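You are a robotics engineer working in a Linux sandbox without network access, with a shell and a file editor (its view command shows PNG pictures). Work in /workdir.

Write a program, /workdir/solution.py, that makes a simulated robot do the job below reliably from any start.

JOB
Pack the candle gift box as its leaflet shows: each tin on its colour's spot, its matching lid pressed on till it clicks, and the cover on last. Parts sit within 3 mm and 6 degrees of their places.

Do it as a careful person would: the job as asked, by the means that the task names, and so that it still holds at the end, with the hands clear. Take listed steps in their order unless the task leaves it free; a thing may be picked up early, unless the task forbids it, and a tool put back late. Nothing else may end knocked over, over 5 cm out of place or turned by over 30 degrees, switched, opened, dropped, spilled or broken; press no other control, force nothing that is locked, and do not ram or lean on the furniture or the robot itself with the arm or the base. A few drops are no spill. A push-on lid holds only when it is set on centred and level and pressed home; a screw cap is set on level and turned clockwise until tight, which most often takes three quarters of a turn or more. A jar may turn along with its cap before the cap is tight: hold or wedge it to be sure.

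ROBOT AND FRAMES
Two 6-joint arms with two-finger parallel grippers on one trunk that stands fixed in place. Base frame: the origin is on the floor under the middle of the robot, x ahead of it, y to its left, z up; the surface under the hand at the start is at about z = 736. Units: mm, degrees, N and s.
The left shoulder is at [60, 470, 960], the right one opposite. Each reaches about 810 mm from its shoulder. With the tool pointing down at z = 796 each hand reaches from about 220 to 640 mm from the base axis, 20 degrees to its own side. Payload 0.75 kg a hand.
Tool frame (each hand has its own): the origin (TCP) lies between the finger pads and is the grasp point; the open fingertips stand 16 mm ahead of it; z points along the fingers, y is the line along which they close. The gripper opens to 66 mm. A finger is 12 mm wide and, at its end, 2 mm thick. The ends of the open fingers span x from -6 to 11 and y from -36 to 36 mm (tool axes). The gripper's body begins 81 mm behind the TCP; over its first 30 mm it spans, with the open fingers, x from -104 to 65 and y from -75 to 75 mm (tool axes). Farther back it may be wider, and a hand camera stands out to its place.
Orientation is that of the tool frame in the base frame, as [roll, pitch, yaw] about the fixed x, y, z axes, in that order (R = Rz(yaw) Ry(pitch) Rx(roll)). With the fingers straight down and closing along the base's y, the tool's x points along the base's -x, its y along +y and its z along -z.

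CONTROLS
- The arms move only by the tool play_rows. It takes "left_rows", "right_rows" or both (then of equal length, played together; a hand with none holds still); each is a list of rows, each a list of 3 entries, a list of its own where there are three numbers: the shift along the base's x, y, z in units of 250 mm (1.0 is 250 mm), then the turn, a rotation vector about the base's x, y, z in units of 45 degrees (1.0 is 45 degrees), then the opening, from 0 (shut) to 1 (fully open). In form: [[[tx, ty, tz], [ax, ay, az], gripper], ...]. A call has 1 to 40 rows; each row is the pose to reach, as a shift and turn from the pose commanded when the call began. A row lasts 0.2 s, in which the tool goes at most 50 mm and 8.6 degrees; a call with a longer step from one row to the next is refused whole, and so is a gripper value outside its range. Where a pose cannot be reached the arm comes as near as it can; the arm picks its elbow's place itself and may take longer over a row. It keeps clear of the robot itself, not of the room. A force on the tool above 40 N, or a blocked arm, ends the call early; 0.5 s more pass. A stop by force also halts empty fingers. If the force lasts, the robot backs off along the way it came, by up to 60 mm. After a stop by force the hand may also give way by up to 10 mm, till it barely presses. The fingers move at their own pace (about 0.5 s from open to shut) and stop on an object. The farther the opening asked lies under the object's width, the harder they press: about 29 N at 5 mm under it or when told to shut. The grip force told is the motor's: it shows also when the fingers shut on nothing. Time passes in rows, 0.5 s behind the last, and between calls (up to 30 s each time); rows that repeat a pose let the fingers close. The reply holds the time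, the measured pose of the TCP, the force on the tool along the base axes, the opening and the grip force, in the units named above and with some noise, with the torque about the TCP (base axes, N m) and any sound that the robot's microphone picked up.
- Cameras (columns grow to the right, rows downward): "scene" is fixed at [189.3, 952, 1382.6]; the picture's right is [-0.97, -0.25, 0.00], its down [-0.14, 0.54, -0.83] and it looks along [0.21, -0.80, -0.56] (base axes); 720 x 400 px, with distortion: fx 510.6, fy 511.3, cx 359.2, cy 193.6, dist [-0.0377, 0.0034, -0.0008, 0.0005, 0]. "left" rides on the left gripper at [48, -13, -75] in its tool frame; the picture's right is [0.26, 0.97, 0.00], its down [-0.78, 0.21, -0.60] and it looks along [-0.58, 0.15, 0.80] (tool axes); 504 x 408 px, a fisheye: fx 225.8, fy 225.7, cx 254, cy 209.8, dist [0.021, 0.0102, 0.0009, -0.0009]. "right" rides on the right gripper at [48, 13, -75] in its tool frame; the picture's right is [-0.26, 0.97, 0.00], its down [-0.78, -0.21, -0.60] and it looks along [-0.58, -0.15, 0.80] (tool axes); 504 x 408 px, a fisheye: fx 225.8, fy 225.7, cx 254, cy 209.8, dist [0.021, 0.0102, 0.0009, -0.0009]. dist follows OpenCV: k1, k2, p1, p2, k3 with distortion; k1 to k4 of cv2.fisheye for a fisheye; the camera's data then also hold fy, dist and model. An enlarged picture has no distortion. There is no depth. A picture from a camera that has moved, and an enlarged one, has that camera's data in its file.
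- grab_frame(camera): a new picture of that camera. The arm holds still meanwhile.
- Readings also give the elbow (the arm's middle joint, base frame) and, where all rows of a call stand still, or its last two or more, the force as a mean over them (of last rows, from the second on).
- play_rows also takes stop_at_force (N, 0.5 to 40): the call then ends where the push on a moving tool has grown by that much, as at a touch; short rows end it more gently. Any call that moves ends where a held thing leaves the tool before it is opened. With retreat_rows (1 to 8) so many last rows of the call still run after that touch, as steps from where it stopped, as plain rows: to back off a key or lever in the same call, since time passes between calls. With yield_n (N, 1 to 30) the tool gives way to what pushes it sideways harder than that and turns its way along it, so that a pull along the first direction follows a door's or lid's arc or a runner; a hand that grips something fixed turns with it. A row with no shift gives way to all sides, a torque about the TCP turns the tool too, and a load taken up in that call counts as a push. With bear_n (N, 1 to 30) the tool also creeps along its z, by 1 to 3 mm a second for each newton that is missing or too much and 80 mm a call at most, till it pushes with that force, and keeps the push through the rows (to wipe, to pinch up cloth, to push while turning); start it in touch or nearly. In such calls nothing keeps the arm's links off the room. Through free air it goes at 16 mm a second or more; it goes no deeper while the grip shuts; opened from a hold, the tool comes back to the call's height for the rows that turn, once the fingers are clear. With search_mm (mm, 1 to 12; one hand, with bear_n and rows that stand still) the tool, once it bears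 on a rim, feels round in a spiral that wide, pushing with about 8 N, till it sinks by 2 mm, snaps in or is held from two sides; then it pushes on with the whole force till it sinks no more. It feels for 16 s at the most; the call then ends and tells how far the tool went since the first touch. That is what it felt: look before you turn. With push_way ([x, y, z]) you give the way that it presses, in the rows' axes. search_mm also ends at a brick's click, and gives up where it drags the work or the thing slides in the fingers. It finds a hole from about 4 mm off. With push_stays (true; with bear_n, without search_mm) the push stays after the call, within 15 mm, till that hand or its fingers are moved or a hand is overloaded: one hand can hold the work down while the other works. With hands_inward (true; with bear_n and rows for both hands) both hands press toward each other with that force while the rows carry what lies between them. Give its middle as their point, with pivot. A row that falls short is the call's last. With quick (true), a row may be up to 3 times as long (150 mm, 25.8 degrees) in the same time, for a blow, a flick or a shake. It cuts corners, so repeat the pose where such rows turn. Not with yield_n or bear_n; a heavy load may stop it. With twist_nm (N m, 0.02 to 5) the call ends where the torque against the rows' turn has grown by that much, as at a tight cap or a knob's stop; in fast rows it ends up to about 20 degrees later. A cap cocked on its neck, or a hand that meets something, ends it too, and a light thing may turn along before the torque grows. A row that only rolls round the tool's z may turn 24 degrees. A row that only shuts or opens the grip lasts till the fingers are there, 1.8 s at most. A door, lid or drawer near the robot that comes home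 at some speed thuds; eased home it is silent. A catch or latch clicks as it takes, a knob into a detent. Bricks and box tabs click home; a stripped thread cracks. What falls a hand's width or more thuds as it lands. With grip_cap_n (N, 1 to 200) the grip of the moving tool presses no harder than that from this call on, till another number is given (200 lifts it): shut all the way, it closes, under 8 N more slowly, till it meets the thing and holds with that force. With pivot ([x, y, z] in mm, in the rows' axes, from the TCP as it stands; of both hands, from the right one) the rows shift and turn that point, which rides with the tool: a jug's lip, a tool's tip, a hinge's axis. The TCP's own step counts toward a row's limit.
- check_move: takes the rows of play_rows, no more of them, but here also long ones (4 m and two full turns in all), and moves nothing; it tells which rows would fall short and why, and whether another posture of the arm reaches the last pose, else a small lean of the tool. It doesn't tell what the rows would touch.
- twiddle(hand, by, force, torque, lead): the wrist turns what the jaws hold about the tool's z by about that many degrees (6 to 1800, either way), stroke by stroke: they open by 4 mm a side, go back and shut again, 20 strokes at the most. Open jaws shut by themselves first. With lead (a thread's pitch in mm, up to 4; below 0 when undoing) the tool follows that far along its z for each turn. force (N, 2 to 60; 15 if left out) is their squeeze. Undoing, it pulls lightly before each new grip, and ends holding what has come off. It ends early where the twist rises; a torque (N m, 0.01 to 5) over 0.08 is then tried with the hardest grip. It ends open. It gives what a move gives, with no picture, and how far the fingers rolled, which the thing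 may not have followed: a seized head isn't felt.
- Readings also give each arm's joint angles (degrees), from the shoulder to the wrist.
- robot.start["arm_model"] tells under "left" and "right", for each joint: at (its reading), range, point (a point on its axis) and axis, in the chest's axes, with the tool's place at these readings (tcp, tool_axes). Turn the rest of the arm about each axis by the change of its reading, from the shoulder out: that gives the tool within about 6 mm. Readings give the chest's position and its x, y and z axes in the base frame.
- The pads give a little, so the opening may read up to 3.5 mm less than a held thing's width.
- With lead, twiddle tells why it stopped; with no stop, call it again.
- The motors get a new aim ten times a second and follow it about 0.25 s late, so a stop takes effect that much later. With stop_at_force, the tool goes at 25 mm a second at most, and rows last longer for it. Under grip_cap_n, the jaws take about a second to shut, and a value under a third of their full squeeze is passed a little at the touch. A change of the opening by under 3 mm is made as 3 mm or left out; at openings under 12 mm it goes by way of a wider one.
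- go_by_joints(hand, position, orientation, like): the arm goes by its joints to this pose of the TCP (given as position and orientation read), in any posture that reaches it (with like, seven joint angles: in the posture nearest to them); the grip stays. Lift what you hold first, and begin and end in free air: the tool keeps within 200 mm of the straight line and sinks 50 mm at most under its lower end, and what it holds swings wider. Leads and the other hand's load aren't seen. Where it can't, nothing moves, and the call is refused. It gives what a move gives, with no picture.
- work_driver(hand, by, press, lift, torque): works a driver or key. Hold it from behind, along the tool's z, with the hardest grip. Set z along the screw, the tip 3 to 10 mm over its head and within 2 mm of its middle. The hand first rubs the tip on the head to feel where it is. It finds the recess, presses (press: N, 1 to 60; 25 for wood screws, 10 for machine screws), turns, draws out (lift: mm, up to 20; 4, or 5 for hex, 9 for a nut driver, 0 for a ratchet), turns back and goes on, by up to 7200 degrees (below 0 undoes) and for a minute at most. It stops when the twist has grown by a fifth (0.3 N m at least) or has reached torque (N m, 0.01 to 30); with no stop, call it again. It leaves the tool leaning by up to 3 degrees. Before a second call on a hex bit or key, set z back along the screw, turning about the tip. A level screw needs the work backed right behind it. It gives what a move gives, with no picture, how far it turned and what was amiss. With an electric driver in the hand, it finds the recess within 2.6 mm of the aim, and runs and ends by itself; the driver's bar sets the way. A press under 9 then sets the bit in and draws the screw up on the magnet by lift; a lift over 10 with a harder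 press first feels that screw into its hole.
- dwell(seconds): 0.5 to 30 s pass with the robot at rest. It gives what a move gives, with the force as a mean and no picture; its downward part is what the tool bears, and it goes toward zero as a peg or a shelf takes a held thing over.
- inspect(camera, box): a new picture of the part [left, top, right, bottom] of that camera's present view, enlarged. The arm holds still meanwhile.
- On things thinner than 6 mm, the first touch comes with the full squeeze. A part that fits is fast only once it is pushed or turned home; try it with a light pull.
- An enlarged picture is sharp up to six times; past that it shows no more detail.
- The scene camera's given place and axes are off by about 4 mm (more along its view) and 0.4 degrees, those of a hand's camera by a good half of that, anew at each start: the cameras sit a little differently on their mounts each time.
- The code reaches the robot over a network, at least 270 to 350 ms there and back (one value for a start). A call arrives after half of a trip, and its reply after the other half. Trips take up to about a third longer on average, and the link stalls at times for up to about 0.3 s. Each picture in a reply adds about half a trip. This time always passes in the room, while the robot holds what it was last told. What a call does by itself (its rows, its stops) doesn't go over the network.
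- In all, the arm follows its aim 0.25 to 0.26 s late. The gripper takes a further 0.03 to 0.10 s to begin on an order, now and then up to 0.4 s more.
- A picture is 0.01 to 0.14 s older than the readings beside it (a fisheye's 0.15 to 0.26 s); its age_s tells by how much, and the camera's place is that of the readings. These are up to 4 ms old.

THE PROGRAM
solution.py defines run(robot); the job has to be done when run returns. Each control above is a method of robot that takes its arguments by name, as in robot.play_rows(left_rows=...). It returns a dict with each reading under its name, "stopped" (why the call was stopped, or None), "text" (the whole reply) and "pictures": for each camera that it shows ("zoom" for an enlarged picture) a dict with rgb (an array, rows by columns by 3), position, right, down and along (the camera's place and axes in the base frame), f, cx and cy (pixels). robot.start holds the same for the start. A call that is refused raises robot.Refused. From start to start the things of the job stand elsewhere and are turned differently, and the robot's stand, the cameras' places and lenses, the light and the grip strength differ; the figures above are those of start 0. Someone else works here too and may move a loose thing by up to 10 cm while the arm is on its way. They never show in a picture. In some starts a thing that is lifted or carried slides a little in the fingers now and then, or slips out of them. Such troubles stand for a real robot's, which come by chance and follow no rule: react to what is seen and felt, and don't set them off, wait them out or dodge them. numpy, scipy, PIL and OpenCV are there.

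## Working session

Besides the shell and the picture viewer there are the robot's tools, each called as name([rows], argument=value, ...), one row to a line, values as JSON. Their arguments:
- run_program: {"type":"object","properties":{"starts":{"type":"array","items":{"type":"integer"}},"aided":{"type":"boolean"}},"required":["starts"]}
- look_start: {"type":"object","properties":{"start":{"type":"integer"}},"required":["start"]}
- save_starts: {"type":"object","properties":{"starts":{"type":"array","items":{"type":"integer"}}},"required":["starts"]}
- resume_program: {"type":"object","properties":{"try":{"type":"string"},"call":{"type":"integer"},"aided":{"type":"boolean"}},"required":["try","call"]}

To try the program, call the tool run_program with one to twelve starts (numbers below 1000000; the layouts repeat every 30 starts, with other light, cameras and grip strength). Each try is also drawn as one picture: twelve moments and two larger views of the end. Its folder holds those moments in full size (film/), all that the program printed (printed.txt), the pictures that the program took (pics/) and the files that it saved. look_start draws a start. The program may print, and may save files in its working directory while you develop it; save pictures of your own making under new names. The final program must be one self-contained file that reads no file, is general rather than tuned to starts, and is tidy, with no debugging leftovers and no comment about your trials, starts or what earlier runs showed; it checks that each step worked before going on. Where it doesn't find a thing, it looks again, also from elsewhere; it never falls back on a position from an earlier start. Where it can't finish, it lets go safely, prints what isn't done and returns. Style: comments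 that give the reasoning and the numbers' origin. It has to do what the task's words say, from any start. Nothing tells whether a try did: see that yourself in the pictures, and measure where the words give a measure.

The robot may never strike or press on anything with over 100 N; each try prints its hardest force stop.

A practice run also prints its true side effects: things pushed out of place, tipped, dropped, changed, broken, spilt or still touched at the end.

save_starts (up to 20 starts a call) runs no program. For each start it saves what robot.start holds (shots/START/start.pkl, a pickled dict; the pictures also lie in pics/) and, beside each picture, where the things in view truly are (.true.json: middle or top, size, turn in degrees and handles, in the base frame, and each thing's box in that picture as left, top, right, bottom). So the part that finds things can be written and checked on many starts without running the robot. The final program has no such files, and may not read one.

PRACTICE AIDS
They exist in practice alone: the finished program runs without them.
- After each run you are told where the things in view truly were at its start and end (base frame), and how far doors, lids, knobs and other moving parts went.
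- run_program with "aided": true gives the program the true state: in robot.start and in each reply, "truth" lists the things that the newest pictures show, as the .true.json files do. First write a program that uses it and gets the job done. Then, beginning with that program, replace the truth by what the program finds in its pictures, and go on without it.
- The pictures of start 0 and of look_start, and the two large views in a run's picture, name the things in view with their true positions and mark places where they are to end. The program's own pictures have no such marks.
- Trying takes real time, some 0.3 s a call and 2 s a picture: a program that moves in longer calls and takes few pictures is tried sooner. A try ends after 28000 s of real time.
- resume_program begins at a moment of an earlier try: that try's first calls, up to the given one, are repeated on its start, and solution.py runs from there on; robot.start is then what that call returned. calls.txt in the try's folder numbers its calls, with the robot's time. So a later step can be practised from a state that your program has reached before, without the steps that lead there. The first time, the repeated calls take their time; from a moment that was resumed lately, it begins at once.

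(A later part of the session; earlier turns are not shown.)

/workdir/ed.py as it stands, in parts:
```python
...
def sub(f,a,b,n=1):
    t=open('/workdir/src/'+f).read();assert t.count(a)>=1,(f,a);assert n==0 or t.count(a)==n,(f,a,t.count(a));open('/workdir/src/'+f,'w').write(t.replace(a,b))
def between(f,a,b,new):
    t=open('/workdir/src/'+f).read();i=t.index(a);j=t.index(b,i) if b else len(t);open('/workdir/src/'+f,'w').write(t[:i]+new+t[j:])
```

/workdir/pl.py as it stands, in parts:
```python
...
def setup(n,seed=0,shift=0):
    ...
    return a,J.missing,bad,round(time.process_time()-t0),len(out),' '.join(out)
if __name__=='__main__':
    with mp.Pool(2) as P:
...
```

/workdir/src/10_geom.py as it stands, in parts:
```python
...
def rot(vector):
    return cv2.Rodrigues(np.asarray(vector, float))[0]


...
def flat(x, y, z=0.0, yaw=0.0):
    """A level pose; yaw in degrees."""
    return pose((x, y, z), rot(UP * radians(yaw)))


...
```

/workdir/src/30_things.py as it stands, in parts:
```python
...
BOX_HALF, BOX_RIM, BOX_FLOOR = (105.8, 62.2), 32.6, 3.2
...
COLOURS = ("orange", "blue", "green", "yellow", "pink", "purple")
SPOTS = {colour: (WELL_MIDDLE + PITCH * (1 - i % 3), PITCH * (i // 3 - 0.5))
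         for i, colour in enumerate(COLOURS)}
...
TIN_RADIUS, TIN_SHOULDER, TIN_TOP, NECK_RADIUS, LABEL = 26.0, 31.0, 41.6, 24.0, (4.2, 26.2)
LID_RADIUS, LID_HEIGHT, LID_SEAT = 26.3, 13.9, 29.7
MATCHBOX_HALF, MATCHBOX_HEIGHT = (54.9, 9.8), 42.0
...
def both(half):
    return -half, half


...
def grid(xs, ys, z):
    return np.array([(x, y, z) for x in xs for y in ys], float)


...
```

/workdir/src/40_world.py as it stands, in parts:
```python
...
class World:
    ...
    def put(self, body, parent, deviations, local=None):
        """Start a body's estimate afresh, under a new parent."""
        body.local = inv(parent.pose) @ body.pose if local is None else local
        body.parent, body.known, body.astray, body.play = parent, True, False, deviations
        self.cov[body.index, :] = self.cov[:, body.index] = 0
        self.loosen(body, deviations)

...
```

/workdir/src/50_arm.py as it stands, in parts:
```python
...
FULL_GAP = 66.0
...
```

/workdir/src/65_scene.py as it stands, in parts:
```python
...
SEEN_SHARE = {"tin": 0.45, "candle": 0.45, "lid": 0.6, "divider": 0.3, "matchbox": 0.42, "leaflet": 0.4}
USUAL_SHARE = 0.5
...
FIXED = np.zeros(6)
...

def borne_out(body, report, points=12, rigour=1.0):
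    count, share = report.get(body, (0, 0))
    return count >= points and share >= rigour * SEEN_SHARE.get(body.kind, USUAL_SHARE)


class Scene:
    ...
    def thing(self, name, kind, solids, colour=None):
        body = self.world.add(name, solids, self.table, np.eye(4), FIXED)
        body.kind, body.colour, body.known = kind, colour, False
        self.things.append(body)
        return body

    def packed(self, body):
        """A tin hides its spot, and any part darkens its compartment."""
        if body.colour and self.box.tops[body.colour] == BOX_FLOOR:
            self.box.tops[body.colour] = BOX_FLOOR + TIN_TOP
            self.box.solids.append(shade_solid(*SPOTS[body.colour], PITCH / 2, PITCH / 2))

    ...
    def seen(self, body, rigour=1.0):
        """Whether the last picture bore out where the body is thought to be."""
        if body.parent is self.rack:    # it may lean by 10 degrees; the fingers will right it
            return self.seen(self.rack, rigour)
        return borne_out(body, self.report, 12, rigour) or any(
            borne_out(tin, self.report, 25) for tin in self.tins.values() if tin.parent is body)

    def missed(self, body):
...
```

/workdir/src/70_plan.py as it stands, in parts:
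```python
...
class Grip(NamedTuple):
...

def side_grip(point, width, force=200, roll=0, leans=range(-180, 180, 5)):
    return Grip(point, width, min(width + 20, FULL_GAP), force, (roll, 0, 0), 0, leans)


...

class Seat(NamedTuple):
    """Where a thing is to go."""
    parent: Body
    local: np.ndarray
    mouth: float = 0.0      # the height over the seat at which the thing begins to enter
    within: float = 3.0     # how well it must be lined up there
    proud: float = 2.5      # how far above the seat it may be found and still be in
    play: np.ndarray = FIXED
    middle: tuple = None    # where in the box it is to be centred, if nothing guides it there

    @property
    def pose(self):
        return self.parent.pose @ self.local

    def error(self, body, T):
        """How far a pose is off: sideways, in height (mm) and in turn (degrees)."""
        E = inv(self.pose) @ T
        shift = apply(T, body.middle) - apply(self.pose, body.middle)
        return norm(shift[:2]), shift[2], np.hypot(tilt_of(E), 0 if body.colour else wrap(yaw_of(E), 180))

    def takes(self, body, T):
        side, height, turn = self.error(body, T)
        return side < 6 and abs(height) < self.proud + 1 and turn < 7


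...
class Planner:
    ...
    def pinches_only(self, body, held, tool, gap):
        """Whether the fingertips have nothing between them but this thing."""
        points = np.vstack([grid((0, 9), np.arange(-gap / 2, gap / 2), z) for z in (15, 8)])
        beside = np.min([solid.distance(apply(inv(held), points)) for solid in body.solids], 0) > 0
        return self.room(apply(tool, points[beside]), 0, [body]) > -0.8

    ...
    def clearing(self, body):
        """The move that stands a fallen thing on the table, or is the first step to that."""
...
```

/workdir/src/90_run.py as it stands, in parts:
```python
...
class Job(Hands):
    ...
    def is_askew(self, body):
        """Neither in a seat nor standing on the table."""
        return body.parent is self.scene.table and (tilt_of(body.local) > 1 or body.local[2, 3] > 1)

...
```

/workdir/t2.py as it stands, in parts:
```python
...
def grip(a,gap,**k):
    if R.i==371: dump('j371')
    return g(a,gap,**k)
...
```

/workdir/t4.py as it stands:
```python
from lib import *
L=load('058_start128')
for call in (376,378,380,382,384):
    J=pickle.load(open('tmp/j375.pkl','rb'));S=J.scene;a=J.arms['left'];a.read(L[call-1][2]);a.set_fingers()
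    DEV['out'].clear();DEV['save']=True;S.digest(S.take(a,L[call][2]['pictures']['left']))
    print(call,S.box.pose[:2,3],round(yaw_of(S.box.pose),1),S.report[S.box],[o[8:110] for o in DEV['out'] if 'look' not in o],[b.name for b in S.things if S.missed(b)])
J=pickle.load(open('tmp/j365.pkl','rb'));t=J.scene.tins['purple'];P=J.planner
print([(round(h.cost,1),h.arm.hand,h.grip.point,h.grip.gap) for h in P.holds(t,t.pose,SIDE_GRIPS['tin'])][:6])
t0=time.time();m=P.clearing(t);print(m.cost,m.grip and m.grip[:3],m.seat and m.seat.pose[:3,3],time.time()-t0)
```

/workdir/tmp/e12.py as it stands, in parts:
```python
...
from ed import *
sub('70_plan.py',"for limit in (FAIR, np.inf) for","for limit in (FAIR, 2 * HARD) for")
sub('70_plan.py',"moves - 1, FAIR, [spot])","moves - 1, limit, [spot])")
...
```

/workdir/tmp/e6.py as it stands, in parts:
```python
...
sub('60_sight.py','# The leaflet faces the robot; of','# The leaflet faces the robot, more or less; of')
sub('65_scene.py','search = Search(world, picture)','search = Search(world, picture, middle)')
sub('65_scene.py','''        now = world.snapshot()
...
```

```bash
cd /workdir && python - <<'E'
from ed import *
sub('65_scene.py','''def borne_out(body, report, points=12, rigour=1.0):
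    count, share = report.get(body, (0, 0))
    return count >= points and share >= rigour * SEEN_SHARE.get(body.kind, USUAL_SHARE)
''','''def borne_out(body, report, rigour=1.0):
    """A full box shows few edges of its own, so its tins may vouch for it. It takes half of
    those in view, since one of them stays in place if the box turns about it."""
    count, share = report.get(body, (0, 0))
    tins = [borne_out(b, report) for b in report
            if body.kind == "box" and b.parent is body and b.colour and report[b][0] >= 25]
    return count >= 12 and share >= rigour * SEEN_SHARE.get(body.kind, USUAL_SHARE) or 0 < len(tins) <= 2 * sum(tins)
''')
sub('65_scene.py','''        return borne_out(body, self.report, 12, rigour) or any(
            borne_out(tin, self.report, 25) for tin in self.tins.values() if tin.parent is body)
''','''        return borne_out(body, self.report, rigour)
''')
sub('70_plan.py','''        """Whether the fingertips have nothing between them but this thing."""
        points = np.vstack([grid((0, 9), np.arange(-gap / 2, gap / 2), z) for z in (15, 8)])
''','''        """Whether the fingertips, 2 mm thick, have nothing under or between them but this thing."""
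        points = np.vstack([grid((0, 9), np.arange(-gap / 2 - 2, gap / 2 + 2.5), z) for z in (15, 8)])
''')
between('70_plan.py','def side_grip(','class Seat(','''def side_grip(point, width, force=200, roll=0, leans=range(-180, 180, 5), spare=20):
    return Grip(point, width, min(width + spare, FULL_GAP), force, (roll, 0, 0), 0, leans)


# A thing that has fallen over is taken from any side. A tin that lies in a compartment is taken by
# its ends, so far off its axis that the fingertips stay above the rim, and clear of the next tin.
SIDE_GRIPS = {
    "tin": [side_grip((0, 0, 22), 2 * TIN_RADIUS), side_grip((0, 0, 37.2), 2 * NECK_RADIUS)]
    + [side_grip((0, -12 * s, TIN_TOP / 2), TIN_TOP, 12, 90 * s, [0], spare) for spare in (20, 8) for s in both(1)],
    "lid": [side_grip((0, 0, LID_HEIGHT / 2), 2 * LID_RADIUS)],
    "matchbox": [side_grip((0, 0, 21), 2 * MATCHBOX_HALF[1], 12)]
    + [side_grip((0, 0, 21), MATCHBOX_HEIGHT, 12, roll) for roll in both(90)],
}


''')
E
python t4.py
cat > pl6.py <<'E'
"""pl6.py: offline, is there a way out for a tin that lies in a compartment?"""
from pl import *
def one(a):
    n,k=a;DEV['save']=True;J=setup(n,k);S=J.scene;rg=J.rg;cs=list(COLOURS);i=rg.integers(6);c=cs[i]
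    for b in S.dividers+[S.tins[x] for x in cs[:i]]:
        s=J.seats[b];J.world.put(b,s.parent,FIXED,s.local@flat(*(rg.normal(size=2)*bool(b.colour))));S.packed(b)
    where=cs[rg.integers(i,6)];t=S.tins[c];yaw=90*rg.integers(4)
    T=S.box.pose@flat(*SPOTS[where],BOX_FLOOR+26,yaw)@flat(rg.uniform(-2.5,2.5),rg.choice([-7.5,0,7.5]),0,rg.normal()*2)@pose(matrix=rot((np.pi/2,0,0)))@pose((0,0,-TIN_TOP/2))
    J.world.put(t,S.table,FIXED,inv(S.table.pose)@T);o=[]
    for _ in range(4):
        m=J.planner.clearing(t);o.append((round(m.cost,1),m.grip and (m.grip.width,round(m.grip.gap))))
        if not m.arm: break
        J.world.put(t,S.table,FIXED,m.seat.local)
        if not J.is_askew(t): break
    return n,c,where,yaw,o
if __name__=='__main__':
    with mp.Pool(2) as P:
        for r in P.imap(one,eval(sys.argv[1])): print(*r,flush=True)
E
timeout 560 python pl6.py "[(n,1) for n in (0,1,2,3,4,5,6,7,8,9,11,12,13,14,15,16,17,18,19,141)]"
```

```text
376 [429.55 201.84] -91.4 (258, 0.5193798449612403) ["REFIT 2 [('box', (281, 0.06), (243, 0.51))]", "REFIT 2 [('purple tin', (60, 0.05), (69, 0.66))]"] []
378 [429.43 201.65] -91.5 (306, 0.6111111111111112) ["REFIT 2 [('box', (347, 0.04), (293, 0.55))]", "REFIT 2 [('yellow tin', (76, 0.06), (72, 0.88)), ('purple tin', (64, 0.02), (68, 0.89))]"] []
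380 [429.07 202.29] -91.6 (245, 0.6489795918367347) ["REFIT 2 [('box', (286, 0.08), (246, 0.61))]", "REFIT 2 [('yellow tin', (36, 0.28), (40, 0.9))]"] ['purple tin']
382 [429.51 201.88] -91.5 (284, 0.5) ["REFIT 2 [('box', (279, 0.07), (254, 0.49))]", "REFIT 2 [('purple tin', (64, 0.04), (70, 0.74))]"] []
384 [429.54 202.17] -91.4 (386, 0.7383419689119171) ["REFIT 2 [('box', (397, 0.05), (376, 0.67))]", "REFIT 2 [('yellow tin', (54, 0.07), (57, 0.87)), ('purple tin', (56, 0.02), (61, 0.75))]"] []
[(2.3, 'left', (0, -12, 20.8), 49.6), (3.7, 'left', (0, 12, 20.8), 49.6)]
4.039323022823629 ((0, 12, 20.8), 41.6, 49.6) [290.96 191.91 760.63] 7.565322399139404
0 yellow pink 0 [(2.1, (41.6, 50)), (12.5, (48.0, 66))]
1 pink purple 90 [(0.1, (41.6, 62)), (11.4, (52.0, 66))]
2 blue green 270 [(1.2, (41.6, 62)), (11.7, (48.0, 66))]
3 blue purple 0 [(2.3, (41.6, 50)), (13.3, (48.0, 66))]
4 blue purple 90 [(0.2, (41.6, 62)), (14.4, (48.0, 66))]
5 purple purple 0 [(3.6, (41.6, 50)), (12.1, (48.0, 66))]
6 green pink 0 [(2.4, (41.6, 50)), (15.6, (48.0, 66))]
7 orange purple 90 [(0.9, (41.6, 62)), (12.3, (48.0, 66))]
8 orange orange 0 [(7.2, (41.6, 62)), (29.4, (48.0, 66))]
9 orange blue 90 [(0.4, (41.6, 62)), (11.1, (52.0, 66))]
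11 green pink 90 [(0.7, (41.6, 50)), (15.0, (48.0, 66))]
12 orange orange 270 [(1.2, (41.6, 62)), (15.2, (48.0, 66))]
13 green yellow 270 [(3.4, (41.6, 62)), (11.4, (48.0, 66))]
14 blue green 0 [(2.2, (41.6, 50)), (11.8, (48.0, 66))]
15 green yellow 270 [(3.3, (41.6, 62)), (11.6, (48.0, 66))]
16 yellow purple 180 [(0.9, (41.6, 50)), (11.9, (48.0, 66))]
17 blue purple 90 [(8.4, (41.6, 62)), (10.8, (52.0, 66))]
18 green yellow 90 [(0.5, (41.6, 50)), (14.0, (48.0, 66))]
19 green green 270 [(5.5, (41.6, 50)), (11.5, (48.0, 66))]
141 blue yellow 270 [(1.4, (41.6, 50)), (11.6, (48.0, 66))]
```

```bash
cd /workdir && ls && cat pl3.py && wc -l src/*
```

```text
build.py
bx.py
bx2.py
cal.py
dev.py
devtail.py
ed.py
ev.py
exp_fall.py
exp_lid.py
exp_uncover.py
exp_unwind.py
fal.py
ft.py
jt.py
lib.py
lide.py
lidf.py
low.py
mb.py
meas.py
mont.py
n.sh
old
ov.py
pics
pl.py
pl2.py
pl3.py
pl4.py
pl5.py
pl6.py
pre.py
rp.py
rp2.py
rr.py
runs
shots
sl.py
solution.py
sq.sh
src
st.py
st2.py
st3.py
start0
t1.py
t2.py
t3.py
t4.py
tmp
tr.py
tt.py
wb.py
wb2.py
wb3.py
wb4.py
wb5.py
why.py
"""offline: routes, watchers and survey views"""
from pl import *
def one(a):
    DEV['save']=True;J=setup(*a);out=[];bad=[];P=J.planner;W=set();lifts=[]
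    def go(arm):
        def f(*goals,**k):
            q,start=arm.q,arm.pose
            for goal in goals:
                for T in arm.line(start,goal,40):
                    q0=q;q=arm.angles_for(T,q)
                    if q is None:
                        print(a[0],arm.hand,[f.name for f in traceback.extract_stack()[-4:-1]],'from',arm.pose[:3,3].round(),degrees(arm.q).round(),'goals',[g[:3,3].round() for g in goals],'qg',np.round(degrees(x if (x:=arm.angles_for(goals[-1])) is not None else 0)),'at',T[:3,3].round(),degrees(q0).round(),round(arm.stretch(T)),'off',degrees(arm.offsets).round(),flush=True)
                        raise Trouble('cannot reach')
                start=goal
            lifts.append(max(g[2,3] for g in goals)-max(arm.pose[2,3],goals[-1][2,3]));arm.q=q
        return f
    for arm in J.arms.values(): arm.go=go(arm)
    J.scene.look=lambda a:None;J.contents_in_order=lambda:[J.glance(J.scene.box.pose[:3,3],t) or bad.append('noglance') for t in(25,-25)]
    nv=[]
    for arm in J.arms.values():
        V=P.varied_views(arm,J.spots((-110,-30)),7);nv.append(len(V))
        for v in V:
            try: J.travel(arm,v)
            except Trouble as e: bad.append('survey '+str(e))
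        J.park(arm)
    def take(body,move):
        arm=move.arm;T=P.stance(arm,body,move.held,body.pose,move.grip.gap)[1];J.make_way(arm,T[:3,3]);J.travel(arm,raised(T,45));arm.go(T)
        if move.grip.width and body is not J.scene.box: J.world.put(body,arm.tool,FIXED,move.held);arm.held=body;arm.gap=move.grip.width
    def set_down(arm,seat,carry=True):
        b=arm.held;T=P.stance(arm,b,b.local,seat.pose,arm.gap+LET_GO,MARGINS+NO_MARGIN)[1];arm.go(raised(arm.pose,25))
        watched=J.scene.box in seat.parent.lineage() and b.kind!='tin';w=watched and J.post_watcher(arm,seat)
        if not w: J.make_way(arm,seat.pose[:3,3])
        J.travel(arm,raised(T,seat.mouth+22))
        if watched:
            w=w or J.post_watcher(arm,seat);W.add((round(norm((w.pose-seat.pose)[:2,3]),-1),round(w.pose[2,3]-J.scene.table.local[2,3],-1)) if w else b.name)
        arm.go(T);J.world.put(b,seat.parent,seat.play,seat.local);arm.held=None;arm.gap=66;arm.go(raised(T,28))
    def press(arm,lid): arm.clicked=True
    def slide(b,m): take(b,m);m.arm.go(m.seat.pose@inv(b.pose)@m.arm.pose);J.world.put(b,J.scene.table,FIXED,m.seat.local);m.arm.go(raised(m.arm.pose,40))
    J.slide,J.take,J.set_down,J.press=slide,take,set_down,press
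    for i in range(45):
        if not J.to_do(): break
        try: J.advance()
        except Trouble as e:
            b=J.current;bad.append(b.name+': '+str(e));J.world.put(b,J.seats[b].parent,FIXED,J.seats[b].local)
            for arm in J.arms.values(): arm.held=None;arm.q=arm.angles_for(J.perch(arm))
            if b.kind=='lid': J.scene.closed(b.parent,b)
    return a[0],nv,bad,W,round(max(lifts))
if __name__=='__main__':
    with mp.Pool(2) as P:
        for r in P.imap(one,eval(sys.argv[1])): print(*r,flush=True)
    33 src/00_head.py
   132 src/10_geom.py
    96 src/20_solids.py
   177 src/30_things.py
   283 src/40_world.py
   353 src/50_arm.py
   187 src/60_sight.py
   321 src/65_scene.py
   347 src/70_plan.py
   358 src/80_job.py
   265 src/90_run.py
  2552 total
```

```bash
cd /workdir && python build.py && (time timeout 560 python pl3.py "[(n,0) for n in list(range(20))+[70,72,121,109,650,670]]") 2>&1 | cut -c1-220; cat exp_fall.py; cat build.py
```

```text
0 [7, 7] [] {(370.0, 220.0), (540.0, 260.0), (450.0, 240.0), (250.0, 130.0), (250.0, 200.0)} 42
1 [7, 7] [] {(370.0, 220.0), (250.0, 210.0), (250.0, 160.0), (450.0, 240.0)} 102
2 [7, 7] [] {(370.0, 220.0), (250.0, 210.0), (250.0, 160.0), (450.0, 240.0)} 42
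3 [7, 7] [] {(370.0, 220.0), (250.0, 160.0), (450.0, 240.0), (250.0, 130.0), (250.0, 210.0), (250.0, 200.0)} 42
4 [7, 7] [] {(310.0, 210.0), (250.0, 160.0), (450.0, 240.0), (250.0, 130.0), (250.0, 210.0)} 57
5 [7, 7] [] {(370.0, 220.0), (250.0, 160.0), (540.0, 260.0), (450.0, 240.0), (250.0, 130.0), (250.0, 210.0)} 42
6 [7, 7] [] {(540.0, 210.0), (450.0, 190.0), (250.0, 160.0), (370.0, 170.0), (250.0, 130.0)} 72
7 [7, 7] [] {(370.0, 220.0), (250.0, 160.0), (450.0, 240.0), (250.0, 130.0), (250.0, 210.0)} 42
8 [7, 7] [] {(370.0, 220.0), (250.0, 160.0), (450.0, 240.0), (250.0, 130.0), (250.0, 210.0)} 87
9 [7, 7] [] {(370.0, 220.0), (310.0, 210.0), (250.0, 160.0), (450.0, 240.0), (250.0, 210.0)} 57
10 [7, 7] [] {(540.0, 210.0), (450.0, 190.0), (250.0, 160.0), (250.0, 150.0), (370.0, 170.0), (250.0, 130.0)} 42
11 [7, 7] [] {(540.0, 210.0), (370.0, 220.0), (250.0, 160.0), (450.0, 240.0), (250.0, 130.0), (250.0, 210.0), (250.0, 200.0)} 42
12 [7, 7] [] {(370.0, 220.0), (250.0, 160.0), (450.0, 240.0), (250.0, 130.0), (250.0, 210.0)} 45
13 [7, 7] [] {(370.0, 220.0), (310.0, 210.0), (250.0, 160.0), (540.0, 260.0), (450.0, 240.0), (250.0, 130.0), (250.0, 210.0)} 57
14 [7, 7] [] {(540.0, 210.0), (450.0, 190.0), (250.0, 150.0), (450.0, 240.0), (250.0, 130.0)} 42
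15 [7, 7] [] {(370.0, 220.0), (310.0, 210.0), (250.0, 160.0), (450.0, 240.0), (370.0, 170.0), (250.0, 130.0), (250.0, 210.0)} 57
16 [7, 7] [] {(370.0, 220.0), (310.0, 210.0), (250.0, 160.0), (450.0, 240.0), (250.0, 130.0), (250.0, 210.0), (250.0, 200.0)} 42
17 [7, 7] [] {(370.0, 220.0), (250.0, 210.0), (450.0, 240.0)} 72
18 [7, 7] [] {(370.0, 220.0), (310.0, 210.0), (250.0, 160.0), (450.0, 240.0), (250.0, 130.0), (250.0, 210.0)} 87
19 [7, 7] [] {(540.0, 210.0), (370.0, 220.0), (250.0, 160.0), (450.0, 240.0), (250.0, 130.0), (250.0, 210.0), (250.0, 200.0)} 42
70 [7, 7] [] {(450.0, 160.0), (310.0, 140.0), (370.0, 150.0), (250.0, 130.0)} 47
72 [7, 7] [] {(370.0, 220.0), (250.0, 210.0), (250.0, 200.0)} 72
121 [7, 7] [] {(370.0, 220.0), (310.0, 210.0), (250.0, 160.0), (450.0, 240.0), (250.0, 210.0)} 87
109 [7, 7] [] {(640.0, 200.0), 'purple lid', 'second short divider', 'green lid', 'pink lid'} 31
650 [7, 7] [] {(370.0, 220.0), (310.0, 210.0), (250.0, 160.0), (450.0, 240.0), (250.0, 130.0), (250.0, 210.0)} 42
670 [7, 7] [] {(250.0, 130.0), (310.0, 140.0), (370.0, 150.0), (450.0, 160.0)} 47

real	7m43.802s
user	14m48.207s
sys	0m0.271s
STAGED={}
def bring(J,b,move,_bring=Job.bring):
    """practice only: let things go on their way to the box"""
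    rg=STAGED.setdefault('rg',np.random.default_rng(int(J.robot.start['left_position'][0]*10)));pick=STAGED.setdefault('c',COLOURS[rg.integers(6)])
    STAGED.get(b,[]).append((len(LOG),round(tilt_of(b.pose)),DEV['truth'].get(b.name,{}).get('tilt')))
    if b.name not in('matchbox','cover',pick+' tin') or b in STAGED or not move.arm or move.seat.parent is J.scene.table: return _bring(J,b,move)
    STAGED[b]=[];J.take(b,move);arm=move.arm;arm.go(raised(arm.pose,25),step=10);J.make_way(arm,J.scene.box.pose[:3,3])
    goal=raised(J.planner.stance(arm,b,b.local,move.seat.pose,move.grip.width+7,(1,.5,.1))[1],52)
    way=arm.line(raised(arm.pose,35),goal,30);k=int(len(way)*rg.uniform(.25,.8))
    for i in range(50):
        T=way[k] if b.kind=='cover' else raised(way[k],12)@pose(matrix=rot((radians(rg.choice([-1,1])*rg.uniform(25,40)),0,0)))
        if arm.reaches(T,5): break
    J.travel(arm,T);J.unseat(b);arm.held=None;arm.grip(66,grip_cap_n=200);arm.back_off(35);raise Trouble('staged')
Job.bring=bring
def finish(J,f=Job.finish):
    f(J);print({b.name:v for b,v in STAGED.items() if b not in('rg','c')})
Job.finish=finish
"""python build.py [final | extra dev files...]"""
import sys,glob,re
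final=sys.argv[1:]==['final']
t='\n\n\n'.join(open(f).read().strip('\n') for f in sorted(glob.glob('/workdir/src/*.py')))+'\n'
if final: t=''.join(l for l in t.splitlines(True) if '# DEV' not in l)
else: t+=''.join('\n\n'+open(f).read() for f in sys.argv[1:]+['/workdir/devtail.py'])
open('/workdir/solution.py','w').write(t)
```

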